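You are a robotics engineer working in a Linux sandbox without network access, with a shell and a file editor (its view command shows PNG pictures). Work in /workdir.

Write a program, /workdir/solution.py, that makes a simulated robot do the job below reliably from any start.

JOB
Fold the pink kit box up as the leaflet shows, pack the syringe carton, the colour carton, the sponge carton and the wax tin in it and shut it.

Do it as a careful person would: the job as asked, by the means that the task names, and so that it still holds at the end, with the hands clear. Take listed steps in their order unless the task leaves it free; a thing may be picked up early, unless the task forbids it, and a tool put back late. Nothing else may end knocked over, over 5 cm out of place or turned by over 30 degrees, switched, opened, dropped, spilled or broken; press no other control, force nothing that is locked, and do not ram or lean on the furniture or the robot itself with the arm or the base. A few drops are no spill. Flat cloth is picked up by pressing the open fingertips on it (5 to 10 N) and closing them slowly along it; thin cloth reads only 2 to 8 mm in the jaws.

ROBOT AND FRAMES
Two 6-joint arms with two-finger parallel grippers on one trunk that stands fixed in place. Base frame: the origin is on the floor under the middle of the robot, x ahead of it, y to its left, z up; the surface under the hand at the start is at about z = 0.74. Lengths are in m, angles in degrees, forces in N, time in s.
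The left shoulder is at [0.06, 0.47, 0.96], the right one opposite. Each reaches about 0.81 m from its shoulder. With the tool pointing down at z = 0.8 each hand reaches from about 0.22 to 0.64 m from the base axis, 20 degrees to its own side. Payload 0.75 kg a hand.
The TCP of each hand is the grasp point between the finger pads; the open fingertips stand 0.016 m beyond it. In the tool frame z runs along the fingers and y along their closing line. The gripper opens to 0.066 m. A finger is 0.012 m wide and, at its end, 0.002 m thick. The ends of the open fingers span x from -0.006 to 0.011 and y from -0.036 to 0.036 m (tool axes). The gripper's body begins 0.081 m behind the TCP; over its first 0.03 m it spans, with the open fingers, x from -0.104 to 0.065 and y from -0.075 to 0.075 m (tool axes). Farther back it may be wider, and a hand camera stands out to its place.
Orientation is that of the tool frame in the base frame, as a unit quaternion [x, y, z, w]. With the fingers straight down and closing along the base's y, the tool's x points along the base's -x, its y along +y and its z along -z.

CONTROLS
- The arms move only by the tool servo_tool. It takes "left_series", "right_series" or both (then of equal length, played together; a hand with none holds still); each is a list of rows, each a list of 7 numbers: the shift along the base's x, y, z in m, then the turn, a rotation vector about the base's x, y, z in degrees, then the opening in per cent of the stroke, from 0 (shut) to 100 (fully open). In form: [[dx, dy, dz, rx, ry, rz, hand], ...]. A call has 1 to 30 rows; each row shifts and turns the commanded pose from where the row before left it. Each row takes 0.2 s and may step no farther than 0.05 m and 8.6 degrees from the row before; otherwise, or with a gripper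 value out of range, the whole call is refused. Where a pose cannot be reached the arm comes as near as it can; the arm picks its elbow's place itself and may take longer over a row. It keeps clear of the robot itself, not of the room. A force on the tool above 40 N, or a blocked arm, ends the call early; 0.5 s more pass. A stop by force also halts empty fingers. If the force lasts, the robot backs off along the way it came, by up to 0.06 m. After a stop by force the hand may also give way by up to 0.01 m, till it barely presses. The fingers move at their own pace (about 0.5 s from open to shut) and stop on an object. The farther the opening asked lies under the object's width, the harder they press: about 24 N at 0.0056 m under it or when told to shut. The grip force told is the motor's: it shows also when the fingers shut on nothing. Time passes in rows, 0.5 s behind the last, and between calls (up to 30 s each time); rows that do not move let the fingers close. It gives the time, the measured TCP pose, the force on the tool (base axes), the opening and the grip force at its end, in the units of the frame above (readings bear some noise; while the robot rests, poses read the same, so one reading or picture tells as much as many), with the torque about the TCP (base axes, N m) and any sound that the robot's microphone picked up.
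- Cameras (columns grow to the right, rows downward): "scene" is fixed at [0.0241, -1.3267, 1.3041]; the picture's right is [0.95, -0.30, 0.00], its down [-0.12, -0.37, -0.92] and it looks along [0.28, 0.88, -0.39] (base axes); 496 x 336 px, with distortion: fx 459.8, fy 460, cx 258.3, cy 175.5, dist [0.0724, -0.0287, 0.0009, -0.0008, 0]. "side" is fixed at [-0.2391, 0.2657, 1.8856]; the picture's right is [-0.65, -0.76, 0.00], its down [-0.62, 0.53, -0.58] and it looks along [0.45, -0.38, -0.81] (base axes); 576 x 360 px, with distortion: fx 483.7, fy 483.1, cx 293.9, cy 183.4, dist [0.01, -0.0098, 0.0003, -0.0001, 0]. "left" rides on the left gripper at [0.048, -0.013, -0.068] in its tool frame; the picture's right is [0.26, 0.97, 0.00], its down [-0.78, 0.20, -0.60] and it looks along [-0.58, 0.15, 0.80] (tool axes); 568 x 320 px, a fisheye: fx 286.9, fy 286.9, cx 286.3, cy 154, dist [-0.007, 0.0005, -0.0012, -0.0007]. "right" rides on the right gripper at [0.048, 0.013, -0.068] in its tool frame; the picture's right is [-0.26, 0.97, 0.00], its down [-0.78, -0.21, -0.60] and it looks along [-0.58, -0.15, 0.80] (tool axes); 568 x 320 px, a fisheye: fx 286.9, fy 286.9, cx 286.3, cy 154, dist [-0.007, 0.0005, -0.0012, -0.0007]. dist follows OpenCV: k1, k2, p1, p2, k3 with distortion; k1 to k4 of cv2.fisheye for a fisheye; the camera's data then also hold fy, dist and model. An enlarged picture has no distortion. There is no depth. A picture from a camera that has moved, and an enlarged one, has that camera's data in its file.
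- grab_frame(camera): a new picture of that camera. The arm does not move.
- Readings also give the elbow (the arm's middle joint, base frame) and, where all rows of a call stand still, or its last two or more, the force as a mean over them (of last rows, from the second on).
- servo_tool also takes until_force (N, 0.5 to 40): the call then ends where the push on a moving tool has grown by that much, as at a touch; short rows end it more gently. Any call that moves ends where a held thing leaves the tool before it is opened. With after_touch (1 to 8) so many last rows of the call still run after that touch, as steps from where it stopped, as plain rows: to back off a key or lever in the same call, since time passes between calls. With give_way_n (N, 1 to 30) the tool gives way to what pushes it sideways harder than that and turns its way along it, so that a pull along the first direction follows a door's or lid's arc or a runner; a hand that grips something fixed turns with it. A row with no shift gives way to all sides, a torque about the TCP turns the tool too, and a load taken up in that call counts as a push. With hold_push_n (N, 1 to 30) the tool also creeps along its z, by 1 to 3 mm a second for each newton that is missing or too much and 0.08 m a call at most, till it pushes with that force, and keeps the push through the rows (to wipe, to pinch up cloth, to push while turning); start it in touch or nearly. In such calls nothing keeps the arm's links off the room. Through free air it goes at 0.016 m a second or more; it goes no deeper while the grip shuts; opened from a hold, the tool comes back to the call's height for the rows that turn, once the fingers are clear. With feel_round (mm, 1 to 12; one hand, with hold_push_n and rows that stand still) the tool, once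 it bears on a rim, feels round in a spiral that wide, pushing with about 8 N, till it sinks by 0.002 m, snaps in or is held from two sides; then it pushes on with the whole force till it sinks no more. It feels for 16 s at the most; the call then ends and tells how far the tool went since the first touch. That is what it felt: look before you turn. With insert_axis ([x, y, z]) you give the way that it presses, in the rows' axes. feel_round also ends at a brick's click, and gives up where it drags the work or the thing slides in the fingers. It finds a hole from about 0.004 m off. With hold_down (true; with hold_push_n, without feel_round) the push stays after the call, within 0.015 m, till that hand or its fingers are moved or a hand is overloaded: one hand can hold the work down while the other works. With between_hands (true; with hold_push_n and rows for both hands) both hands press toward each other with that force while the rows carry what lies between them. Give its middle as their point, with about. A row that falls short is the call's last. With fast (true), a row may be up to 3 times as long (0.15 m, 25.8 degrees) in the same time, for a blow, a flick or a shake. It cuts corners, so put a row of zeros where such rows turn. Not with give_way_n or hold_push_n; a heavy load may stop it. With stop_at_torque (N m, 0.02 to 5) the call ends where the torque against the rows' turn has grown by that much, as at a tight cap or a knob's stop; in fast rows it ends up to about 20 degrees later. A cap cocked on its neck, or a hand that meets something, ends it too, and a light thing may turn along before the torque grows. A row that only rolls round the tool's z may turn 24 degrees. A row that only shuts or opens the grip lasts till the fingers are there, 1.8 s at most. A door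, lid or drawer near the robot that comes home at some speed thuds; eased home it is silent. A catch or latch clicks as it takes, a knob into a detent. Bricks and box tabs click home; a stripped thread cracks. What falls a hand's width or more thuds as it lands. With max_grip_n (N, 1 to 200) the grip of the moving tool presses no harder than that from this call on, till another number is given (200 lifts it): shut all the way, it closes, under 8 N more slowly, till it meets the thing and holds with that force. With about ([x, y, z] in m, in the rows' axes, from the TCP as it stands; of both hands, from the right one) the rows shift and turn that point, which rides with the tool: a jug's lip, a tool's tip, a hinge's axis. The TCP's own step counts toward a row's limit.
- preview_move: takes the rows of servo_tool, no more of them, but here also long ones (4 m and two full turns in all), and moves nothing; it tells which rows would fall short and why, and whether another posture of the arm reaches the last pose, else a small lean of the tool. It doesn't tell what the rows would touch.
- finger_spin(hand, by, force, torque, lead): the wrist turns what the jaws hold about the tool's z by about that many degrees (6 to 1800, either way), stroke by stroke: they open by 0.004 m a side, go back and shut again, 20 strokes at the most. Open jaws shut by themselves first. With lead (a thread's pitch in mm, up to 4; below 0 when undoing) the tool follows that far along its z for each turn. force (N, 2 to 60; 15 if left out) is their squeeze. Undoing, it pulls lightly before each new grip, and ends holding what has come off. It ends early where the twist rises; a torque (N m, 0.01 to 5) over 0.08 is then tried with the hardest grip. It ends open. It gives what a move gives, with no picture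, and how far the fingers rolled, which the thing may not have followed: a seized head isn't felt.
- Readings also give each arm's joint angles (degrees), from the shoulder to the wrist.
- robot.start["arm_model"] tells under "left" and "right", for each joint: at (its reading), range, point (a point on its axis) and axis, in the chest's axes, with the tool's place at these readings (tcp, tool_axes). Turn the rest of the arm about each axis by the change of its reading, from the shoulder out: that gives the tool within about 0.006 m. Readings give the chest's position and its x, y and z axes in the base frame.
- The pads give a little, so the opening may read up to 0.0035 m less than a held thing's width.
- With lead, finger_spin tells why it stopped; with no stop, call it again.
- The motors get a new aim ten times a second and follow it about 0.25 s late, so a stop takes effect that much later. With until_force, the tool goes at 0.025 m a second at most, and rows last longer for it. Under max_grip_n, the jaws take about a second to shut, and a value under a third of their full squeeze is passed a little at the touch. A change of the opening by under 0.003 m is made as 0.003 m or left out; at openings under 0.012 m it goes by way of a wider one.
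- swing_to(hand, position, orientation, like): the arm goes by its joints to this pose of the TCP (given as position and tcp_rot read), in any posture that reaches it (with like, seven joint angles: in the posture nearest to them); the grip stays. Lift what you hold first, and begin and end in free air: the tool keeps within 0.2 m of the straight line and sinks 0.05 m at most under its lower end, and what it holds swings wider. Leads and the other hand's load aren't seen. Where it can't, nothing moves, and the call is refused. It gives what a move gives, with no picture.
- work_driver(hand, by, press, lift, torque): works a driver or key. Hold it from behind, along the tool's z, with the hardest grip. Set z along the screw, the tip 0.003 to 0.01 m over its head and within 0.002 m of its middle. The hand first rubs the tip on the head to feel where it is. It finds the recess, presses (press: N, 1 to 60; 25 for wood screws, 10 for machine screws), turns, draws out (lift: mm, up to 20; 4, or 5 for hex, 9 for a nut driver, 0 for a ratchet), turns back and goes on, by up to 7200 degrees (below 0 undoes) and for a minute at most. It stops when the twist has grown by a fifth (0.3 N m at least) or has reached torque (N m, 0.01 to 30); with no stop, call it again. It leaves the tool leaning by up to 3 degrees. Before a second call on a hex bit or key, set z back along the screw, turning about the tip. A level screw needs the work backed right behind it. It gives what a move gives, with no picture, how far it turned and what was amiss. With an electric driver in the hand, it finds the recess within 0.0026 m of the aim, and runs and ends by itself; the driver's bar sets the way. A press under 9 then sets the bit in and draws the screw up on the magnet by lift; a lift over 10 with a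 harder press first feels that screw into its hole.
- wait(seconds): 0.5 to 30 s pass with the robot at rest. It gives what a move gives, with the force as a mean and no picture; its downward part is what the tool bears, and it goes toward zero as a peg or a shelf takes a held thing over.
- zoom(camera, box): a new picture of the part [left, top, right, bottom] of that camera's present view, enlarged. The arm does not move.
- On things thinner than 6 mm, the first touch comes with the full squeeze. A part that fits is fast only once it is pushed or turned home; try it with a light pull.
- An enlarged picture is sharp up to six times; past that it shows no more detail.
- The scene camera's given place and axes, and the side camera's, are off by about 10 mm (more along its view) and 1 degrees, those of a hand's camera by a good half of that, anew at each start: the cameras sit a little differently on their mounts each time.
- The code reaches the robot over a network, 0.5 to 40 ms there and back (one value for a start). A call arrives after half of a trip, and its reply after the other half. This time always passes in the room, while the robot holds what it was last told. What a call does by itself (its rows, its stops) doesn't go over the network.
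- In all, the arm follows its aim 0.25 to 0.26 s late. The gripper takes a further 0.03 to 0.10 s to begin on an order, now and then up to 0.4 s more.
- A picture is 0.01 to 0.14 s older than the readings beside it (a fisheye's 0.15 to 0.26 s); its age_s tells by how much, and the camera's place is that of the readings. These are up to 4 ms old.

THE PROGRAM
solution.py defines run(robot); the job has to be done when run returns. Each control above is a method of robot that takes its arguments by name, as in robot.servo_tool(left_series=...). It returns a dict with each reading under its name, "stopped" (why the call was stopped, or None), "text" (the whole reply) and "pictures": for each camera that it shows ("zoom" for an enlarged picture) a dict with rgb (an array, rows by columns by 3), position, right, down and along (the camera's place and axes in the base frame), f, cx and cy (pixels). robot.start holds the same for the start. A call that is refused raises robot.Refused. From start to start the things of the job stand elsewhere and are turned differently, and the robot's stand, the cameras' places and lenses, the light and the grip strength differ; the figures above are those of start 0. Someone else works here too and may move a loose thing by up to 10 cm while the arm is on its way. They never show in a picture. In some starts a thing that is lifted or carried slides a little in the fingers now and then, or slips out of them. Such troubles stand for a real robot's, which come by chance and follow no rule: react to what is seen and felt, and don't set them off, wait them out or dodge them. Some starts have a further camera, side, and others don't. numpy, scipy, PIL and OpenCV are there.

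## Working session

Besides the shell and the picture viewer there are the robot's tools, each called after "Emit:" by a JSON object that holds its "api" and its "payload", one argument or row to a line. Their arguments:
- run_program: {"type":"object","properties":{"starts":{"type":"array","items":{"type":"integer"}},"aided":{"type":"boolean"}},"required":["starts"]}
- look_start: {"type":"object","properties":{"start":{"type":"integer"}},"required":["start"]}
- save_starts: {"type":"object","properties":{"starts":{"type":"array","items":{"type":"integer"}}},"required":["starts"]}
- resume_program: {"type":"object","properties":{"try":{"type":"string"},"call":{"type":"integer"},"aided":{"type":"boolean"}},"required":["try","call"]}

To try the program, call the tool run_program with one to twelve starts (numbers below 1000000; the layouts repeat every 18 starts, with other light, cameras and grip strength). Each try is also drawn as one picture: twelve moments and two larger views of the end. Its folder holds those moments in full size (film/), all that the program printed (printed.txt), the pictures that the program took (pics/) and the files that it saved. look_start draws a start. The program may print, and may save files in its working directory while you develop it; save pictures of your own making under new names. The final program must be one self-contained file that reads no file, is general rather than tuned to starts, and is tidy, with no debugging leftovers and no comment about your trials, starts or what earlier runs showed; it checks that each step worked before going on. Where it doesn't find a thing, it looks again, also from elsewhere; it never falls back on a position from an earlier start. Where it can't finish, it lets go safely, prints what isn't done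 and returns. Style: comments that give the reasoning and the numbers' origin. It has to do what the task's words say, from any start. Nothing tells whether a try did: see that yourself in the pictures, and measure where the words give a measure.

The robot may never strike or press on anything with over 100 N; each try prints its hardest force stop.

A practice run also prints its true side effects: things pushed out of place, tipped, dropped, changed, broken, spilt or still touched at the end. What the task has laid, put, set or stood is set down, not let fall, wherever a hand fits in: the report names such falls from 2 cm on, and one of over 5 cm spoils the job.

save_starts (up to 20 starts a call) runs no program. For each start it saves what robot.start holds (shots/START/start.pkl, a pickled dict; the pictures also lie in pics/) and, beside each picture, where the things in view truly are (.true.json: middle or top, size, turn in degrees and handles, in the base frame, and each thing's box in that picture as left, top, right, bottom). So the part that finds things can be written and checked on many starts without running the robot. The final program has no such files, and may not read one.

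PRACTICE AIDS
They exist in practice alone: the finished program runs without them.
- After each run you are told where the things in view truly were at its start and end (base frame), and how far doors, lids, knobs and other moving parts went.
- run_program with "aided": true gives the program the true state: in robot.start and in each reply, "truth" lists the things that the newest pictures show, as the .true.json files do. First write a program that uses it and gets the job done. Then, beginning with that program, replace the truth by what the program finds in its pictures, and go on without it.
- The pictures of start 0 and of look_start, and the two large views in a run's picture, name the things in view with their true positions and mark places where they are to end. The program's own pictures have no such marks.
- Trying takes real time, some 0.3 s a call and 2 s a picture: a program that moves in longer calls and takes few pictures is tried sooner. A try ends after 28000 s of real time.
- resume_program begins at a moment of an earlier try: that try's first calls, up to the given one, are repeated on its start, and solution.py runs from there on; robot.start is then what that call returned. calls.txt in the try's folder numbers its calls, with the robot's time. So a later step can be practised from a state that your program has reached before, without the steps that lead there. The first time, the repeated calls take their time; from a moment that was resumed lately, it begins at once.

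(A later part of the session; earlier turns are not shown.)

```bash
cd /workdir && cat src/h_fold.py src/j_job.py
```

```text
# ----------------------------------------------------------------------------------------- folding

def set_left_by(angle):
    """The angle that a crease keeps after 30 s at a larger one; the law was measured on this card."""
    return 0.632 * (angle - 10) + 1


def overfold_for(kept):
    return (kept - 1) / 0.632 + 10


class Compass:
    """One hand raising a panel the way a pair of compasses draws an arc.

    One fingertip, the needle, holds the parent panel down at some distance from the crease. The
    other takes the panel by its free edge, and follows that edge's arc as the hand leans about the
    needle and the jaws close. Points here are (distance beyond the crease, height).
    """

    def __init__(self, name, length, along, yaw, crease=None):
        i = INDEX[name]
        self.name, self.length, self.yaw = name, length, yaw
        self.away, self.tangent = AWAY[i], -AXIS[i]
        self.origin = self.away * (crease or self.away @ PIVOT[i]) + abs(self.tangent) * along
        self.needle = 1 if (rot(Z, yaw) @ Y) @ self.away < 0 else -1

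    def pose(self, distance, lean, width, z=CARD):
        return hand(self.origin - self.away * distance + z * Z, self.yaw, lean, heading(-self.away), self.needle, width)

    def edge(self, distance, angle):
        """From the needle to the lower corner of the panel's free edge."""
        return self.length * unit(angle) + CARD / 2 * unit(angle - 90) + (distance, -CARD / 2)

    def width(self, distance, lean, angle):
        """The opening at which the other finger touches the panel: its edge, or its face."""
        if angle < lean + 84:
            edge = self.edge(distance, angle)
            return edge @ unit(lean) - 0.1 * max(0, edge @ unit(lean + 90))  # the pad is 6 degrees askew
        normal = unit(angle - 90)
        return (CARD / 2 + normal @ (distance, -CARD / 2)) / max(unit(lean) @ normal, 0.05)

    def plan(self, start, end):
        """The needle's distance, and rows of (lean, opening, angle) as far as one go can take it."""
        flat = start < 4
        # On a flat panel the other tip stands on the table, one thickness of card below the needle.
        lean = -2.6 if flat else float(np.clip(start - 52, -1, 20))
        # The open jaws leave 5 mm of play beside the edge.
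        distance = max(d for d in np.arange(5, 42, 0.5) if self.width(d, lean, start) < OPEN - 4.8)
        held_at = self.edge(distance, start) @ unit(lean + 90)
        # Beyond these leans the needle slips: under a flat panel's grip, and under any.
        steepest = 27 if flat else 45
        rows = [(lean, self.width(distance, lean, start), start)]
        for angle in np.arange(start + 1, end + 0.1):
            edge = self.edge(distance, angle)
            sticking = heading(edge) - np.degrees(np.arcsin(min(1, held_at / norm(edge))))
            # The edge only slides along the pad, and not jams, once the panel is steep enough.
            if sticking > steepest and angle - steepest < 48:
                break
            lean = min(steepest, max(lean, sticking, angle - 65), lean + 1)
            if edge @ unit(lean) + 0.1 * edge @ unit(lean + 90) < 4:
                break
            rows.append((lean, self.width(distance, lean, angle), angle))
        return distance, np.array(rows)

    def needs(self, arm):
        flat, steep = self.plan(0, 1)[0], self.plan(60, 61)[0]
        return [(arm, self.pose(flat, -3, OPEN), -21 * Z), (arm, self.pose(flat, 27, 50), -21 * Z),
                (arm, self.pose(flat, -3, OPEN, 75), NO_PUSH), (arm, self.pose(steep, 45, 10), -14 * Z)]


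def spaced(rows, count):
    return rows[np.round(np.linspace(0, len(rows) - 1, count)).astype(int)]


def ear_pose(box, name, angle, gap=0.0):
    """Tool pose and opening with the outer fingertip behind an ear that stands at an angle.

    The tip pushes 15 mm from the ear's end and low down: pushed at its top, the ear would bend the
    side instead. The hand leans away from the box, and the jaws close across it.
    """
    i = INDEX[name]
    su, sv = np.sign(PIVOT[i, :2])
    angles = box.angles.copy()
    angles[PARENT[i]], angles[i] = min(90, angles[PARENT[i]] + 3), angle
    F = panel_frames(angles)[i]
    point = apply(F, (su * 102, sv * (abs(CORNERS[i][:, 1]).max() - 15), 0))
    point[2] = np.clip(point[2], 11, 14)
    opening = float(np.clip(40 - 0.3 * angle, 26, 50))
    R = rot(Y, -su * np.clip((angle - 70) / 4, 0, 15)) @ hand((0, 0, 0), -90, 28, 90 * sv)[:3, :3]
    end = grid([-1.35, 8.5], np.sign(R[0, 1] * su) * (opening / 2 + np.array([0, 2.1])), [16]).reshape(-1, 3)
    ahead = ((end - end.mean(0)) @ R.T @ F[:3, 2]).max() + gap
    return frame(R, point - R @ end.mean(0) - ahead * F[:3, 2] * (1, 1, 0) / norm(F[:2, 2])), opening


def on_inner_wall(wall, rolled, along):
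    """(v, z) of a point on the inner wall's outer face; `rolled` is the sum of its two creases."""
    return ((76.6, CARD / 2) + 47.1 * unit(wall) + 6.7 * unit(wall + rolled / 2)
            + along * unit(wall + rolled) + CARD / 2 * unit(wall + rolled - 90))


def two_tips(u, upper, lower):
    """The left hand's pose and opening with its two fingertips at these (v, z)."""
    span = np.subtract(lower, upper)
    return hand((u, *upper), 0, -heading(span), 90, -1, norm(span)), norm(span)


def front_scoop(v, z, lean):
    """The left hand, open, with its lower fingertip at (v, z)."""
    return hand((0, v, z), 0, lean, 90, 1, OPEN)


ROLL_AT, PRESS_AT = 54, -57  # u of the two hands on the front wall: over its tabs, clear of each other
EAR_PIN = {'back': hand((0, 55, 0), 0, 30, 90), 'front': hand((0, -45, 0), 0, 30, -90)}
FRONT_PIN = hand((20, -30, 0), 0, 40, -90)
WALL_PRESS = hand((PRESS_AT, 70, 0), 90, 20, 180)


class Folder(Mover):
    """The leaflet's steps up to the wings and the flap."""

    def needle_share(self, arm, compass):
        """What part of the downward force the needle bears, by the moment about the TCP."""
        R = self.box.pose[:3, :3]
        moment, force = 1000 * arm.reading('moment') @ R, arm.reading('wrist_force') @ R
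        return 0.5 + (moment @ compass.tangent + 16 * force @ compass.away) / max(force[2], 8) / max(arm.width, 20)

    def draw_arc(self, arm, compass, end, seconds):
        """One go of the compass from the panel's present angle. Returns the angle aimed at."""
        box, name = self.box, compass.name
        start = max(box[name], 0)
        distance, rows = compass.plan(start, end)
        flat = start < 4
        # A tip pierces the card from about 25 N when it leans, so the later goes press less.
        lean, force = (-3.0, 19) if flat else (rows[0, 0], 12)
        self.hover(arm, compass.pose(distance, lean, OPEN, 28 + compass.length * unit(min(start, 90))[1]), OPEN)
        if abs(box[name] - start) > 4:
            return None
        if not flat:
            self.work(arm, compass.pose(distance - 4, lean, OPEN, 11))
        arm.finger = compass.needle
        self.press(arm, lambda z: compass.pose(distance, lean, OPEN, z), -(force + 2) * Z - 2 * compass.away)
        if flat:
            # Both tips have to be down, the needle bearing the most; half a degree shifts a tenth.
            for way, tries in ((-1, 5), (1, 6)):
                for _ in range(tries):
                    if (self.needle_share(arm, compass) - 0.7) * way > 0:
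                        break
                    lean += 0.5 * way
                    self.work(arm, [compass.pose(distance, lean, OPEN)] * 2, **holding(force))
            # 12 N on the cut edge lift it by friction without buckling the panel.
            self.work(arm, [compass.pose(distance, lean, OPEN - k) for k in (1, 2, 3, 4, 5, 5, 5)], 30,
                      max_grip_n=12, **holding(force))
            self.work(arm, [compass.pose(distance, tilt + lean + 2.6, width) for tilt, width, _ in spaced(rows, 18)],
                      **holding(force, 15))
        else:
            path = np.r_[np.linspace((lean, OPEN, start), rows[0], 4)[1:3], spaced(rows, min(36, len(rows) // 3 + 2))]
            steep = path[:, 0] >= 30
            for part, tilt in ((path[~steep], 10), (path[steep], 42)):
                # The pads give by about 1.5 mm.
                if len(part) and self.work(arm, [compass.pose(distance, a, w) for a, w, _ in part],
                                           np.maximum(part[:, 1] - 1.5, 0), step=50, turn=8, max_grip_n=20,
                                           **holding(force, tilt)):
                    break
        self.rig.wait(seconds)
        # The jaws open about the needle before it lifts; half shut, they would hook the box.
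        M, was = arm.goal, arm.width
        widths = np.linspace(was, OPEN, int((OPEN - was) / 8) + 3)[1:]
        arm.opening = was
        opened = [M @ shift(0, -compass.needle * (w - was) / 2, 0) for w in widths]
        arm.move(opened, widths, 0.4 * arm.load, max_grip_n=200)
        arm.move([opened[-1] @ shift(0, 0, -k) for k in (2, 5)], OPEN, NO_PUSH)
        arm.trust = arm.finger = 0
        arm.reach(opened[-1] @ shift(0, 0, -55))
        return rows[-1, 2]

    def raise_panel(self, compass, least, aim, most):
        """Overfolds a panel until it stays at `least` or more, aiming at `aim`, never past `most`."""
        box, name, arm = self.box, compass.name, self.right
        end = overfold_for(aim) - 4
        for _ in range(9):
            if box[name] >= least:
                return
            self.ensure(compass.needs(arm))
            self.park(self.left)
            start = box[name]
            reached = self.draw_arc(arm, compass, min(end, most), 5 if start < 27 else 30)
            if reached is None:
                continue
            box.expect(name, max(start, set_left_by(reached) - 4), 12)
            self.observe(arm, name)
            if reached > min(end, most) - 2:
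                end += np.clip((aim - box[name]) / 0.632, 0, 14)
        if box[name] < least - 4:
            raise Trouble('the %s stays at %.0f degrees' % (name, box[name]))

    def fold_sides(self):
        """Leaflet, step 2. The window is narrow: the inner wall must pass between the sides, and
        a side that leans outward lifts its ears into the front wall's fold.
        """
        # Each go shifts the blank toward the needle, so the far side first takes it off the leaflet.
        for name in ('far side', 'near side'):
            self.raise_panel(Compass(name, 46.7, 0, 90), 88, 91.5, 160)

    def ear_needs(self):
        needs = [(self.left, EAR_PIN['back'], -20 * Z), (self.right, EAR_PIN['front'], -20 * Z)]
        for end, part, angle in itertools.product(('near', 'far'), ('back', 'front'), (0, 80, 160)):
            M, _ = ear_pose(STANDING, '%s %s ear' % (end, part), angle, 9 * (angle == 0))
            needs.append((self.right if part == 'back' else self.left, M, NO_PUSH))
        return needs

    def pin(self, arm, M, force, lean):
        """Holds the base down with shut fingers, so that the other hand can push the box."""
        self.hover(arm, shift(0, 0, 75) @ M, OPEN)
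        arm.reach(self.box.pose @ shift(0, 0, 60) @ M, 0)
        self.press(arm, lambda z: shift(0, 0, z + 1) @ M, -(force + 2) * Z, lean)

    def sweep_ear(self, arm, name, end):
        box = self.box
        start = box[name]
        M, opening = ear_pose(box, name, start, 9)
        self.hover(arm, shift(0, 0, 60) @ M, opening)
        arm.reach(box.pose @ ear_pose(box, name, start, 9)[0], step=15, within=2.5)
        poses, openings = zip(*(ear_pose(box, name, a) for a in np.linspace(start, end, int((end - start) / 8) + 2)))
        stopped = self.work(arm, poses, openings)
        for _ in range(0 if stopped else 3):
            arm.make_up()
        self.rig.wait(30)
        back = [ear_pose(box, name, a)[0] for a in np.linspace(end, set_left_by(end) - 22, 8)]
        arm.trim = np.zeros(3)
        self.work(arm, back)
        arm.reach(box.pose @ shift(0, 0, 60) @ back[-1])

    def fold_ears(self):
        """Leaflet, step 3. The front ears must not stand in the way of the inner wall, and the back
        ears not in the way of the back wall.
        """
        box = self.box
        for part, arm, least, aim in (('back', self.right, 88, 94), ('front', self.left, 84, 88)):
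            names = [name for name in ('near %s ear' % part, 'far %s ear' % part) if box[name] < least]
            if not names:
                continue
            self.ensure(self.ear_needs() + self.front_needs())
            self.park(arm)
            self.pin(self.other(arm), EAR_PIN[part], 18, 30)
            for name in names:
                end = overfold_for(aim) - 3
                for _ in range(4):
                    self.sweep_ear(arm, name, end)
                    box.expect(name, set_left_by(end) - 3, 12)
                    self.observe(arm, name)
                    if box[name] >= least:
                        break
                    end = min(end + np.clip((aim - box[name]) / 0.632, 0, 12), 172)
                if box[name] < least - 5:
                    raise Trouble('the %s stays at %.0f degrees' % (name, box[name]))
            self.lift_off(self.other(arm))

    def front_needs(self):
        left, right = self.left, self.right
        return Compass('inner wall', 47.9, 0, 0, 126.5).needs(left)[:3] + [
            (left, front_scoop(183, 4, 45), NO_PUSH), (left, front_scoop(77, 42, 58), -8 * Y),
            (left, two_tips(ROLL_AT, on_inner_wall(86, 125, 33), (80, 27))[0], -9 * Z),
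            (left, two_tips(ROLL_AT, on_inner_wall(90, 180, 33), (78, 15.5))[0], NO_PUSH),
            (right, FRONT_PIN, -19 * Z), (right, shift(0, 0, 50) @ WALL_PRESS, -30 * Z),
            (right, shift(0, 0, 90) @ WALL_PRESS, NO_PUSH)]

    def front_locked(self):
        box = self.box
        return box['front wall'] > 83 and box['wall top'] > 70 and box['wall top'] + box['inner wall'] > 168

    def observe_front(self, wall, top, inner, doubt):
        for name, angle in (('front wall', wall), ('wall top', top), ('inner wall', inner)):
            self.box.expect(name, angle, doubt)
        self.observe(self.left, 'front wall')

    def raise_front(self):
        """Leaflet, step 4: lifts the wall's free edge, gets a finger under it and stands it up."""
        box, left = self.box, self.left
        for _ in range(5):
            if box['front wall'] > 25:
                return
            self.ensure(self.front_needs())
            self.park(self.right)
            edge = box.points('inner wall', (0, 174.4, 0))
            if edge[2] < 6.5:
                # Both creases of the wall's top give; the compass takes them for one in their middle.
                box.expect('inner wall', 0, 1)
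                self.draw_arc(left, Compass('inner wall', 47.9, 0, 0, 126.5), 90, 15)
                box.expect('wall top', 3, 2)
                box.expect('inner wall', 8, 6)
                self.observe(left, 'inner wall')
                continue
            self.pin(self.right, FRONT_PIN, 17, 40)
            self.hover(left, front_scoop(185, 55, 45), OPEN)
            left.finger = 1
            left.reach(box.pose @ front_scoop(184, 3.5, 45), within=1)
            # In under the edge, then along the wall's outer face 41 mm from its crease.
            way = [(170, 3.5, 45), (160, 7, 45), (140, 22, 45), (112, 28, 48)]
            way += [(*((76.6, CARD / 2) + 41 * unit(a) + CARD / 2 * unit(a - 90)), lean)
                    for a, lean in ((50, 52), (65, 56), (80, 58), (92, 58))]
            if not self.work(left, [front_scoop(*point) for point in way], step=6):
                left.make_up()
                self.rig.wait(20)
            left.trim = np.zeros(3)
            self.work(left, [front_scoop(100, 36, 55), front_scoop(125, 30, 50), front_scoop(170, 70, 45)], step=10)
            left.finger = 0
            self.observe_front(45, box['wall top'], box['inner wall'], 12)
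            self.lift_off(self.right)
        raise Trouble('the front wall stays at %.0f degrees' % box['front wall'])

    def roll_front(self):
        """Leaflet, step 5: the left hand rolls the inner wall over the ears and pinches it to the
        front wall; the right hand presses on their top until the tabs click into their slots.
        """
        box, left, right = self.box, self.left, self.right
        if self.front_locked():
            return
        self.ensure(self.front_needs())
        self.park(left)
        self.pin(right, FRONT_PIN, 17, 40)
        wall, rolled = box['front wall'], box['wall top'] + box['inner wall']
        # The upper fingertip stands the wall up and starts the roll. Rows: the two angles, where it
        # touches, the hand's lean and opening, and the force that the creases ask for.
        way = []
        for a, r, along, lean, opening, force in (
                (wall - 14, rolled, 38, 50, 15, 0), (60, 15, 38, 50, 15, 2), (80, 18, 38, 50, 25, 3),
                (89, 28, 38, 52, 38, 4), (89, 45, 38, 54, 48, 5), (86, 60, 37, 50, 52, 6)):
            if not way or a + max(r, rolled) > wall + rolled:
                upper = on_inner_wall(a, max(r, rolled), along)
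                way.append((*two_tips(ROLL_AT, upper, upper + opening * unit(-lean)), force * unit(a + r + 90)))
        # The lower one then backs the wall, some degrees short of upright while the inner wall
        # passes over the ears: pushed in by the wall, they would jam it.
        for a, r, along, lower, force in (
                (83, 78, 35, (83, 35), 6), (83, 95, 34, (82, 33), 7), (84, 110, 33, (81, 30), 8),
                (86, 125, 33, (80, 27), 9), (88, 140, 33, (79, 23), 8), (90, 153, 33, (78, 20), 6),
                (90, 167, 33, (78, 17), 4), (90, 180, 33, (78, 15.5), 2)):
            if r > rolled:
                way.append((*two_tips(ROLL_AT, on_inner_wall(a, r, along), lower), (0, -force)))
        self.hover(left, shift(0, 0, 50) @ way[0][0], OPEN)
        left.finger = -1
        left.reach(box.pose @ way[0][0], way[0][1], within=2)
        for M, opening, force in way[1:]:
            if self.work(left, M, [opening - 1.5], (0, *force), step=6, turn=4):
                raise Trouble('the inner wall jammed')
            left.make_up(0)
        left.grip(0, 24)
        left.grip(0, 12)  # eased, so that the inner wall can slide down
        for name, angle in (('front wall', 90), ('wall top', 60), ('inner wall', 120)):
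            box.expect(name, angle, 3)
        self.lift_off(right, 40)
        right.reach(box.pose @ np.array([hand((-60, -50, 100), 0, 25, -110), shift(0, -90, 100) @ WALL_PRESS,
                                         shift(0, 0, 75) @ WALL_PRESS]))
        right.reach(box.pose @ shift(0, 0, 59) @ WALL_PRESS, within=1.5)
        clicks = self.rig.clicks
        for z, force in ((54, 6), (52, 12), (51, 18), (50, 24), (50, 28), (49, 31)):
            if self.work(right, [shift(0, 0, z) @ WALL_PRESS] * 3, push=-force * Z) or self.rig.clicks > clicks + 1:
                break
        self.lift_off(right, 15)
        right.reach(box.pose @ shift(-25, -120, 110) @ WALL_PRESS)
        self.park(right)
        left.trim = np.zeros(3)
        left.move([left.goal] * 4, 30, NO_PUSH, max_grip_n=200)
        self.lift_off(left)
        if self.rig.clicks > clicks:
            self.observe_front(90, 88, 92, 3)
        else:
            self.observe_front(65, 45, 65, 20)
        if not self.front_locked():
            raise Trouble('the tabs of the inner wall did not catch')

    def fold_wings(self):
        """Leaflet, step 6. The wings must pass inside the sides. The flap is left springy: it is
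        its pressure on the front wall that keeps the lid shut.
        """
        for name in ('far wing', 'near wing'):
            self.raise_panel(Compass(name, 39, -205, 90), 91, 97, 170)
        self.raise_panel(Compass('flap', 37.5, 0, 0), 52, 61, 115)


STANDING = Box()
STANDING.angles[[INDEX['near side'], INDEX['far side']]] = 90


# ----------------------------------------------------------------------------------------- the job

class Job(Folder):
    def clear_the_table(self):
        """Chooses where the box is to be folded, and takes the things out of its way."""
        self.site = self.best_place(self.ear_needs() + self.front_needs(), planar(375, -50, 0))
        self.make_way(WORK_AREA, between(self.box.pose, self.site, 5))

    def steps(self):
        return [self.survey, self.clear_the_table, self.fold_sides, self.fold_ears, self.raise_front,
                self.roll_front, self.fold_wings]
```

```bash
cd /workdir && cat dev/wrap.py dev/tl.py dev/b.sh dev/o.sh dev/t_f.py
```

```text
# ---- development harness (not part of the final program)
import pickle, sys, time, traceback, io
TRUE = {n: ('pink kit box ' + n.replace('far', 'left').replace('near', 'right').replace('wing', 'lid wing').replace('flap', 'lid flap')) for n in NAMES}
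class Spy:
    def __init__(s, robot):
        s.robot = robot; s.start = robot.start; s.Refused = robot.Refused; s.n = 0; s.truth = {}; s.fresh = {}
        s.out = open('out.txt', 'w'); s.data = open('data.pkl', 'wb'); s.note(robot.start)
    def note(s, r):
        if r.get('pictures') and 'truth' in r:
            s.fresh = {t['name']: t for t in r['truth']}; s.truth.update(s.fresh)
    def p(s, *a): print(s.n, *a, file=s.out, flush=True)
    def __getattr__(s, name):
        def f(**kw):
            r = getattr(s.robot, name)(**kw); s.n += 1; s.note(r)
            extra = [k[:40] + ':' + str(v)[:150] for k, v in r.items() if not k.startswith(('left_', 'right_', 'chest', 'text', 'truth', 'pictures', 'stopped', 'time_s', 'taken')) and 'joints allow' not in k and 'stops so far' not in k and 'ush' not in k]
            if name != 'preview_move' and (r.get('stopped') or extra): s.p('  !', name, (r.get('stopped') or '')[:110], *extra)
            return r
        return f
class Pk(pickle.Pickler):
    def persistent_id(s, o):
        if isinstance(o, type) and o.__module__ == View.__module__ and o.__name__ in globals(): return o.__name__
        if isinstance(o, Spy): return 'SPY'
class Un(pickle.Unpickler):
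    def persistent_load(s, n): return globals().get(n)
def _vget(s): return {k: v for k, v in s.__dict__.items() if k not in ('smooth', 'pink', 'blind')}
def _vset(s, d):
    s.__dict__.update(d); s.smooth = cv2.GaussianBlur(s.rgb.astype(np.float32), (0, 0), 0.8); s.pink = s.smooth[..., 0] - s.smooth[..., 1]
View.__getstate__ = _vget; View.__setstate__ = _vset
Rig.__getstate__ = lambda s: {**s.__dict__, 'readings': {k: v for k, v in s.readings.items() if k not in ('pictures', 'truth')}}
def record(kind, *o): Pk(SPY.data).dump((kind, SPY.n, *o)); SPY.data.flush()
def records(path):
    f = open(path, 'rb')
    while f.peek(1): yield Un(f).load()
def P(*a): SPY.p(*a)
def r1(x): return np.round(x, 1)
def true_pose(truth):
    b = truth.get('pink kit box')
    return None if b is None else planar(b['centre'][0] * 1000, b['centre'][1] * 1000, b['yaw'] - 180)
def xyy(M): return r1([M[0, 3], M[1, 3], heading(M[:, 0])])
def short(n): return ''.join(w[0] for w in n.split()) if ' ' in n else n
def draw(view, pose, angles):
    im = view.rgb[..., ::-1].copy(); C = inv(view.pose) @ pose
    _, Q, _, _ = pink_edges(angles, inv(C)[:3, 3]); px = view.project(apply(C, Q))
    for a in px[~view.hidden(px)]: cv2.circle(im, (int(round(a[0])), int(round(a[1]))), 0, (0, 255, 0), -1)
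    return im
_update = Box.update
def update(s, view):
    before = (s.pose.copy(), s.angles.copy(), s.doubt.copy()); ok = _update(s, view); T = SPY.fresh
    record('update', view, before, T)
    bad = []
    for i, n in enumerate(NAMES):
        t = T.get(TRUE[n], {}).get('now')
        if i and (before[2][i] > 4 or (t is not None and abs(t - s.angles[i]) > 2.5)): bad.append('%s=%.0f(%s)%s' % (short(n), s.angles[i], '-' if t is None else '%.0f' % t, '?' if s.doubt[i] > 3 else ''))
    B = true_pose(T); e = None if B is None else xyy(inv(B) @ s.pose)
    if bad or not ok or VERBOSE or (e is not None and abs(e).max() > 3): P('   see', view.arm.side[0], 'ok' if ok else 'FAIL', '%d/%.2f' % (s.fit.found.sum(), s.fit.share), np.round(xyy(s.pose)).astype(int), 'err', e, *bad)
    return ok
Box.update = update
def logged(cls, name, fmt):
    old = getattr(cls, name)
    def f(s, *a, **k):
        r = old(s, *a, **k)
        try: t = fmt(s, r, *a, **k)
        except Exception as e: t = 'logerr %r' % e
        if t: P(name, t)
        return r
    f.__name__ = name; setattr(cls, name, f)
def ri(x): return np.round(x).astype(int)
def _item_err(it):
    t = SPY.fresh.get(it.name)
    return '?' if t is None else r1([it.pose[0, 3] - t['centre'][0] * 1000, it.pose[1, 3] - t['centre'][1] * 1000, 0 if it.round else wrap(heading(it.pose[:, 0]) - t['yaw'], 180)])
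logged(Mover, 'pick', lambda s, r, arm, it, g, w, *a: '%s %s %s at %s err %s lean %.0f w %.1f G %.1f' % (it.name[:3], arm.side[0], r, ri(xyy(it.pose)), _item_err(it), np.degrees(np.arccos(-g[2, 2])), arm.width, arm.reading('grip_force')))
logged(Mover, 'bring', lambda s, r, arm, it, *a: '%s %s' % (r, ri(xyy(it.pose))))
logged(Mover, 'best_place', lambda s, r, needs, *a: '%s room %.0f' % (ri(xyy(r)), s.room_at(r, needs)))
logged(Mover, 'carry', lambda s, r, t: ri(xyy(s.box.pose)).tolist())
logged(Mover, 'drag', lambda s, r, t: ri(xyy(s.box.pose)).tolist())
logged(Folder, 'draw_arc', lambda s, r, arm, c, end, *a: '%s %.0f to %s' % (short(c.name), s.box[c.name], r and round(r)))
logged(Folder, 'sweep_ear', lambda s, r, arm, n, end: '%s to %.0f' % (short(n), end))
logged(Bench, 'survey', lambda s, r: 'box %s err %s leaflet %s n=%d' % (ri(xyy(s.box.pose)), xyy(inv(true_pose(SPY.truth)) @ s.box.pose) if SPY.truth else '', ri(xyy(s.rig.leaflet.pose)), len(s.calibration.sightings)))
_sight = Bench.sight
def sight(s, item, views, worst):
    if len(views) == 1: record('sight', views[0], item.name, s.box.pose, s.box.angles.copy(), SPY.fresh)
    return _sight(s, item, views, worst)
Bench.sight = sight
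_work = Mover.work
def work(s, arm, *a, **k):
    r = _work(s, arm, *a, **k); R = s.box.pose[:3, :3]
    line = '  w %s tip %s miss %s F %s w %.1f G %.0f' % (arm.side[0], ri(apply(inv(s.box.pose) @ arm.pose, TIP + Y * arm.finger * arm.width / 2)), ri(arm.miss @ R), ri(arm.reading('wrist_force') @ R), arm.width, arm.reading('grip_force'))
    P(line, sys._getframe(1).f_code.co_name)
    return r
Mover.work = work
VERBOSE = False; RESUME = None; LAST = 99; EXTRA = None
def run(robot):
    global SPY
    np.set_printoptions(suppress=True); SPY = Spy(robot); first = 0
    if RESUME:
        job, SPY.n, SPY.truth, first = Un(open(RESUME, 'rb')).load()
    else: job = Job(SPY)
    try:
        for k, step in enumerate(job.steps()):
            if k < first or k > LAST: continue
            if k > first or not RESUME:
                if k: Pk(open('s%d.pkl' % k, 'wb')).dump((job, SPY.n, SPY.truth, k))
            P('STEP', k, step.__name__, 't=%.0f' % job.rig.readings['time_s'], 'cpu=%.0f' % time.process_time())
            job.attempt(step) if hasattr(job, 'attempt') else step()
        Pk(open('s%d.pkl' % (min(k, LAST) + 1), 'wb')).dump((job, SPY.n, SPY.truth, min(k, LAST) + 1)); P('END t=%.0f' % job.rig.readings['time_s'], 'cpu=%.0f' % time.process_time())
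        if EXTRA: EXTRA(job)
    except Exception:
        P('EXC', traceback.format_exc()[-700:]); Pk(open('sx.pkl', 'wb')).dump((job, SPY.n, SPY.truth, k))
from lib import *
from mont import mont
import glob
def load(p):return Un(open(glob.glob('/workdir/runs/'+p)[0],'rb')).load()
#!/bin/bash
# b.sh [extra files or python lines] -> solution.py with the harness
cd /workdir; cat src/[a-y]*.py dev/wrap.py > dev/lib.py; cp dev/lib.py solution.py
for a in "$@"; do if [ -f "dev/$a" ]; then cat "dev/$a" >> solution.py; else echo "$a" >> solution.py; fi; done
python3 -c "import ast;ast.parse(open('solution.py').read())"
#!/bin/bash
# o.sh [grep pattern] [width] [run] : out.txt of the newest run call
n=${3:-$(ls /workdir/runs | tail -1 | cut -c1-3)}
for d in /workdir/runs/${n}*; do echo "== $(basename $d)"; sed -e 's/  */ /g' -e 's/\[ /[/g' -e 's/\. / /g' -e 's/\.\]/]/g' $d/out.txt | grep -E -v "${V:-^[0-9]+ w }" | grep -E "${1:-.}" | cut -c1-${2:-170}; done
from tl import *
import lib
lib.SPY=type('S',(),{'p':lambda s,*a:print(*a),'fresh':{},'truth':{}})()
for p in sys.argv[1:]:
    job,n,truth,_=load(p);job.items=kit_items();print(p);t=time.time()
    for a in job.rig.arms:a.balance=white_balance([v for v in job.views if v.arm is a],job.box)
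    job.rig.leaflet=Leaflet(job.views)
    for it in job.items:job.sight(it,job.views,5)
    job.table=TableMap(job.views,job.box,job.items)
    needs=job.ear_needs()+job.front_needs();job.site=job.best_place(needs,planar(375,-50,0));print(ri([a.room(job.site@M,p) for a,M,p in needs]),time.time()-t)
    kf=[(WORK_AREA,M) for M in between(job.box.pose,job.site,5)]
    for it in sorted(job.items,key=lambda item: norm(item.pose[:3, 3] - SHOULDER['left'])):
      for k in range(3):
        away=min(beyond_area(a,M,apply(it.pose,it.rim)) for a,M in kf)
        if away>-4 and job.best_grasp(job.left,it,True):break
        for arm in job.rig.arms:
            t=time.time();g=job.best_grasp(arm,it);s=g and job.free_spot(arm,it,*g,kf)
            if s is not None:print(it.name[:3],ri(xyy(it.pose)),arm.side,'lean',ri(np.degrees(np.arccos(-g[0][2,2]))),'->',ri(xyy(s)),r1(time.time()-t));it.pose=s;break
        else:print(it.name,'STUCK');break
    for n in('far side','near side'):
        nd=Compass(n,46.7,0,90).needs(job.right);print(n,r1(job.room_at(job.box.pose,nd)))
        try:job.best_place(nd,job.box.pose,[heading(job.box.pose[:,0])])
        except Trouble as e:print(e)
```

```bash
cd /workdir/dev && ./b.sh && cat lid.py | head -80; ls
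```

```text
def sl(b,t=''):
    b.snap('side');b.snap('scene');A={n:x['now'] for n,x in b.truth.items() if 'now' in x}
    q=app(inv(b.B),np.array(b.truth['lid']['pivot']))*1000;c=app(inv(b.B),np.array(b.truth['pink kit box']['centre']))*1000;A['back wall']=round(np.degrees(np.arctan2(q[2]-1.5,-q[1]+c[1]-76.6)))
    b.p(t,'a',[A.get(n) for n in('back wall','lid','lid flap','left lid wing','right lid wing','left back ear','right back ear')],b.truth['pink kit box']['centre'],b.truth['pink kit box'].get('tilt'),'L',np.round(b.L.force))
def lidpt(ab,al,s,off=1.5):
    p=np.array([76.6,1.5])+47*cs(ab)+s*cs(ab+al)+off*cs(ab+al-90);return np.array([-p[0],p[1]])
def flappose(ab,al,af,k):
    p=lidpt(ab,al,143.3,0)+k*cs(ab+al+af)*[-1,1];return hand((0,*p),0,min(45,ab+al+af-90),90)
def lid(b):
    R,L=b.R,b.L;af=b.ang['lid flap'];L.side=R.side=0
    H=lambda z:hand((0,61.5,z),0,45,90)
    b.move(L,H(80),g=0,free=True,quiet=True);b.see(L);b.exact(L,H(53));b.move(L,[H(z) for z in(51,49.5,49.5,49.5)],push=[0,-1,-14],tag='hold')
    b.move(R,hand((0,-180,140),-90,20,-90),g=40,free=True,quiet=True)
    for n in('right back ear','left back ear'):ear(b,R,n,-90,152)
    b.move(R,hand((0,-200,140),0,0),free=True,quiet=True);b.dump('s1')
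    lid2(b)
def lid2(b):
    R,L=b.R,b.L;af=b.ang['lid flap'];L.side=R.side=0
    b.move(R,flappose(0,0,af,60),g=36,free=True,quiet=True);b.exact(R,flappose(0,0,af,19),2,step=12)
    b.move(R,[b.g(R)]*7,g=0,max_grip_n=10,tag='grip')
    for t in(20,50):b.move(R,[flappose(x*0.88,x*0.12,af,19) for x in(t-15,t-7,t)],step=12,tag='lift');sl(b)
    b.wait(5);b.move(R,[flappose(x*0.92,x*0.08,af,19) for x in(40,30)],step=12,quiet=True)
    b.move(R,[b.g(R)]*3,g=36,max_grip_n=200,quiet=True);b.move(R,flappose(28,2,af,80),quiet=True);sl(b)
    b.move(R,[hand((0,-300,190),0,0),hand((0,-300,110),0,45,-90)],g=0,quiet=True);b.dump('s2')
    P=lambda ab,al,l,s=105:hand((0,*lidpt(ab,al,s,3)),0,l,-90)
    b.move(R,[hand((0,-300,45),0,55,-90),hand((0,-240,45),0,58,-90)],quiet=True)
    for x in((40,5,62,105),(60,8,65,70),(78,8,60,35),(96,8,50,15),(92,18,50,60),(90,30,50),(90,50,45),(89,68,42),(89,76,42),(89,82,42)):
        b.move(R,P(*x),step=10,tag='push')
        if x[0]==96:b.wait(20)
        sl(b)
    b.watch((0,50,50),0.12,'side');b.dump('s3')
def state(b):
    b.snap('side');b.snap('scene');b.snap('left');A={n:x['now'] for n,x in b.truth.items() if 'now' in x}
    t=b.truth['pink kit box'];b.B=T(rot('z',t['yaw']-180),[*t['centre'][:2],0.74])
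    q=app(inv(b.B),np.array(b.truth['lid']['pivot']))*1000
    return np.degrees(np.arctan2(q[2]-1.5,-q[1]-76.6)),A['lid'],A['lid flap']
def flappt(ab,al,af,k,off=3):return lidpt(ab,al,143.3,0)+(k*cs(ab+al+af)+off*cs(ab+al+af-90))*[-1,1]
arm.py
b.sh
base.py
bot0.py
bot1.py
comp.py
e1.py
e10.py
e11.py
e12.py
e13.py
e14.py
e15.py
e16.py
e17.py
e18.py
e19.py
e2.py
e20.py
e21.py
e22.py
e23.py
e24.py
e25.py
e26.py
e27.py
e28.py
e29.py
e3.py
e30.py
e31.py
e32.py
e33.py
e34.py
e35.py
e36.py
e37.py
e38.py
e39.py
e4.py
e40.py
e5.py
e6.py
e7.py
e8.py
e9.py
ear.py
fork.py
front.py
geo0.py
groups.pkl
lib.py
lid.py
mk.sh
mont.py
o.sh
plot.py
show.py
t1.py
t10.py
t2.py
t3.py
t4.py
t5.py
t6.py
t7.py
t8.py
t9.py
t_a.py
t_b.py
t_c.py
t_d.py
t_e.py
t_f.py
tl.py
truepose.npy
vis.py
wrap.py
x_keep.py
```

Emit:
{"api": "run_program", "payload": {
  "starts": [4],
  "aided": true
}}

```text
start 4: the program ran to its end; ended at 740 s after 305 calls; force stops 0; side effects: kit box is still touched; picture: runs/055_start4/film.png
truly, at the start (base frame, m): pink kit box middle [0.4, -0.085, 0.741], turned 175.0 degrees; syringe carton middle [0.437, 0.173, 0.749], turned -162.0 degrees; pink kit box inside top [0.4, -0.087, 0.743], turned 175.0 degrees; colour carton middle [0.324, 0.275, 0.749], turned -94.0 degrees; sponge carton middle [0.541, 0.097, 0.749], turned -90.0 degrees; wax tin middle [0.625, 0.196, 0.749], turned 97.0 degrees; pink kit box right side middle [0.285, -0.075, 0.741], turned to 0.0 degrees (shut 90.0, open 0.0); pink kit box right back ear middle [0.277, -0.174, 0.741], turned to 0.0 degrees (shut 90.0, open 0.0); pink kit box back wall middle [0.391, -0.185, 0.741], turned to -0.0 degrees (shut 90.0, open 0.0); pink kit box front wall middle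 [0.409, 0.014, 0.741], turned to -0.0 degrees (shut 90.0, open 0.0); pink kit box right front ear middle [0.295, 0.027, 0.741], turned to -0.0 degrees (shut 90.0, open 0.0); pink kit box wall top middle [0.412, 0.041, 0.741], turned to -0.0 degrees (shut 90.0, open 0.0); pink kit box left side middle [0.515, -0.096, 0.741], turned to 0.0 degrees (shut 90.0, open 0.0); pink kit box inner wall middle [0.414, 0.068, 0.741], turned to 0.0 degrees (shut 90.0, open 0.0); pink kit box right lid wing middle [0.278, -0.274, 0.741], turned to 0.0 degrees (shut 90.0, open 0.0); pink kit box lid middle [0.383, -0.28, 0.741], turned to 0.0 degrees (shut 90.0, open 0.0)
truly, at the end (base frame, m): pink kit box middle [0.384, -0.04, 0.741], turned -176.0 degrees; syringe carton middle [0.467, 0.219, 0.749], turned 150.0 degrees; pink kit box inside top [0.384, -0.041, 0.743], turned -176.0 degrees; colour carton middle [0.324, 0.275, 0.749], turned -94.0 degrees; sponge carton middle [0.561, 0.255, 0.749], turned -120.0 degrees; wax tin middle [0.578, 0.14, 0.749], turned 51.0 degrees; pink kit box front wall middle [0.377, 0.06, 0.742], turned to 0.3 degrees (shut 90.0, open 0.0); pink kit box wall top middle [0.375, 0.087, 0.742], turned to -0.0 degrees (shut 90.0, open 0.0); pink kit box inner wall middle [0.373, 0.113, 0.742], turned to -0.0 degrees (shut 90.0, open 0.0); pink kit box left side middle [0.474, -0.033, 0.765], turned to 92.9 degrees (shut 90.0, open 0.0); pink kit box left front ear middle [0.485, 0.064, 0.766], turned to -36.4 degrees (shut 90.0, open 0.0); pink kit box right side middle [0.294, -0.046, 0.765], turned to 91.8 degrees (shut 90.0, open 0.0); pink kit box right front ear middle [0.269, 0.049, 0.766], turned to -36.9 degrees (shut 90.0, open 0.0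); pink kit box right back ear middle [0.284, -0.141, 0.765], turned to -36.9 degrees (shut 90.0, open 0.0); pink kit box back wall middle [0.391, -0.14, 0.742], turned to 0.0 degrees (shut 90.0, open 0.0); pink kit box left back ear middle [0.497, -0.127, 0.766], turned to -36.5 degrees (shut 90.0, open 0.0)
truly, parts that move: pink kit box right side turns from 90 (shut) to 0 (open) degrees: 0 at the start, 0 to 156.7 on the way, 91.8 at the end; pink kit box right back ear turns from 90 (shut) to 0 (open) degrees: 0 at the start, -67 to 0.1 on the way, -36.9 at the end; pink kit box back wall turns from 90 (shut) to 0 (open) degrees: -0 at the start, -0.4 to 0.1 on the way, 0 at the end; pink kit box front wall turns from 90 (shut) to 0 (open) degrees: -0 at the start, -0 to 0.3 on the way, 0.3 at the end; pink kit box right front ear turns from 90 (shut) to 0 (open) degrees: -0 at the start, -67.1 to 0.2 on the way, -36.9 at the end; pink kit box wall top turns from 90 (shut) to 0 (open) degrees: -0 at the start, -0 to -0 on the way, -0 at the end; pink kit box left side turns from 90 (shut) to 0 (open) degrees: 0 at the start, 0 to 157.6 on the way, 92.9 at the end; pink kit box inner wall turns from 90 (shut) to 0 (open) degrees: 0 at the start, 0 to 0 on the way, -0 at the end
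```

```bash
cd /workdir/dev && ./o.sh . 220
```

```text
== 055_start4
0 STEP 0 survey t=0 cpu=0
48 survey box [397 -89 -5] err [-2.2 -4.1 -0.3] leaflet [649 -89 78] n=16
48 STEP 1 clear_the_table t=97 cpu=8
48 best_place [380 -40 4] room 18
58 pick syr l True at [435 168 17] err [-2.3 -4.5 -1.1] lean 0 w 29.2 G 7.8
65 bring True [464 216 -30]
77 pick spo l True at [540 92 90] err [-1.3 -4.9 0.2] lean 15 w 38.9 G 7.4
91 bring True [560 252 60]
100 pick wax l True at [623 191 60] err [-1.7 -4.6 0 ] lean 15 w 47.4 G 6.0
109 bring True [572 144 30]
111 STEP 2 fold_sides t=211 cpu=20
111 best_place [380 -110 -5] room 23
126 drag [379, -112, -5]
141 draw_arc fs 0 to 38
143 see r ok 233/0.92 [381 -111 -5] err [-2.8 -3 0 ] fs=13(14)
157 draw_arc fs 13 to 73
159 see r ok 220/0.89 [375 -112 -5] err [-2.6 -2.7 0.1] fs=21(34)
161 see r ok 143/0.86 [376 -106 -5] err [-2.7 2.3 -0.3] fs=29(34)
163 see r ok 111/0.84 [376 -106 -5] err [-2.6 2.9 -0.2] fs=29(34)
173 draw_arc fs 29 to 149
175 see r ok 203/0.89 [358 -109 -5] err [-2.5 -2.1 0.2] fs=79(80)
189 draw_arc fs 79 to 159
191 see r ok 169/0.85 [356 -110 -5] err [-2 -2 0.4] fs=94(94) ffe=0(-37) fbe=0(-37)
191 best_place [400 -100 0] room 19
193 see r ok 78/0.74 [356 -107 -5] err [-1.9 1 0.1] ffe=0(-37) fbe=0(-37)
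204 see r ok 209/0.82 [400 -103 0] err [-2.5 -1.8 -0 ] ffe=0(-37) fbe=0(-37)
204 carry [400, -103, 0]
216 draw_arc ns 0 to 38
218 see r ok 292/0.84 [398 -102 0] err [-3.9 -1.3 0 ] ns=17(17)
220 see r ok 125/0.86 [399 -99 0] err [-3.1 1.6 0 ]
231 draw_arc ns 17 to 79
233 see r ok 275/0.81 [407 -103 -1] err [-3.6 -1.7 0.3] ns=39(39)
235 see r ok 130/0.86 [408 -100 -1] err [-3.2 0.8 0.2] fbe=0(-37)
244 ! servo_tool stopped in row 18 (right hand): the held thing left the tool; the commanded pose is now the measured one
248 draw_arc ns 39 to 149
250 see r ok 388/0.86 [413 -101 -1] err [-2.2 -1.1 -0.2] ffe=0(-36) ns=78(79)
252 see r ok 123/0.85 [413 -100 -1] err [-1.7 0.3 0.1] ffe=0(-36) fbe=0(-37)
259 ! servo_tool right hand out of reach, approached as f:row 22 (row 22: joint 2 at its end (1 is at the shoulder); short by 0.001 m and 0.0 degrees)
263 draw_arc ns 79 to 160
265 see r ok 314/0.62 [420 -101 -1] err [-2.5 -1.5 0.2] ffe=0(-36) ns=92(93) nfe=0(-37) nbe=0(-37)
265 STEP 3 fold_ears t=626 cpu=24
265 best_place [380 -40 4] room 18
267 see r ok 175/0.79 [420 -99 -1] err [-2.4 1.1 0.4] fbe=0(-37) nfe=0(-37) nbe=0(-37)
277 see r ok 190/0.73 [382 -44 4] err [-1.9 -1.3 -0.2] ffe=0(-36) fbe=0(-37) nfe=0(-37) nbe=0(-37)
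277 carry [382, -44, 4]
280 see l ok 115/0.74 [381 -46 4] err [-2.9 -3.9 -0.2] ffe=0(-36) fbe=0(-37) nfe=0(-37) nbe=0(-37)
287 see r ok 79/0.75 [381 -45 4] err [-2.8 -2.6 -0.1] ffe=0(-36) ns=96(92) nfe=0(-37) nbe=0(-37)
296 sweep_ear nbe to 154
298 see r ok 338/0.73 [383 -42 4] err [-1.5 -2.2 -0.1] ffe=0(-36) fbe=0(-36) nfe=0(-37) nbe=89(-37)?
300 see r ok 178/0.58 [383 -42 4] err [-1.5 -1.8 -0.1] ffe=0(-36) fbe=0(-36) nfe=0(-37) nbe=89(-37)?
303 see r ok 167/0.73 [381 -42 4] err [-2.8 -1.6 0.1] ffe=0(-36) fbe=0(-36) nfe=0(-37) nbe=89(-37)?
305 see r ok 206/0.65 [383 -42 4] err [-0.7 -1.6 -0.4] ffe=0(-36) fbe=0(-36) nfe=0(-37) nbe=89(-37)?
305 EXC Traceback (most recent call last):
 File "solution.py", line 1941, in run
 job.attempt(step) if hasattr(job, 'attempt') else step()
 ~~~~^^
 File "solution.py", line 1691, in fold_ears
 self.observe(arm, name)
 ~~~~~~~~~~~~^^^^^^^^^^^
 File "solution.py", line 1120, in observe
 raise Trouble('the %s camera did not make out the %s' % (arm.side, ' and '.join(names) or 'box'))
<run_path>.Trouble: the right camera did not make out the near back ear
```

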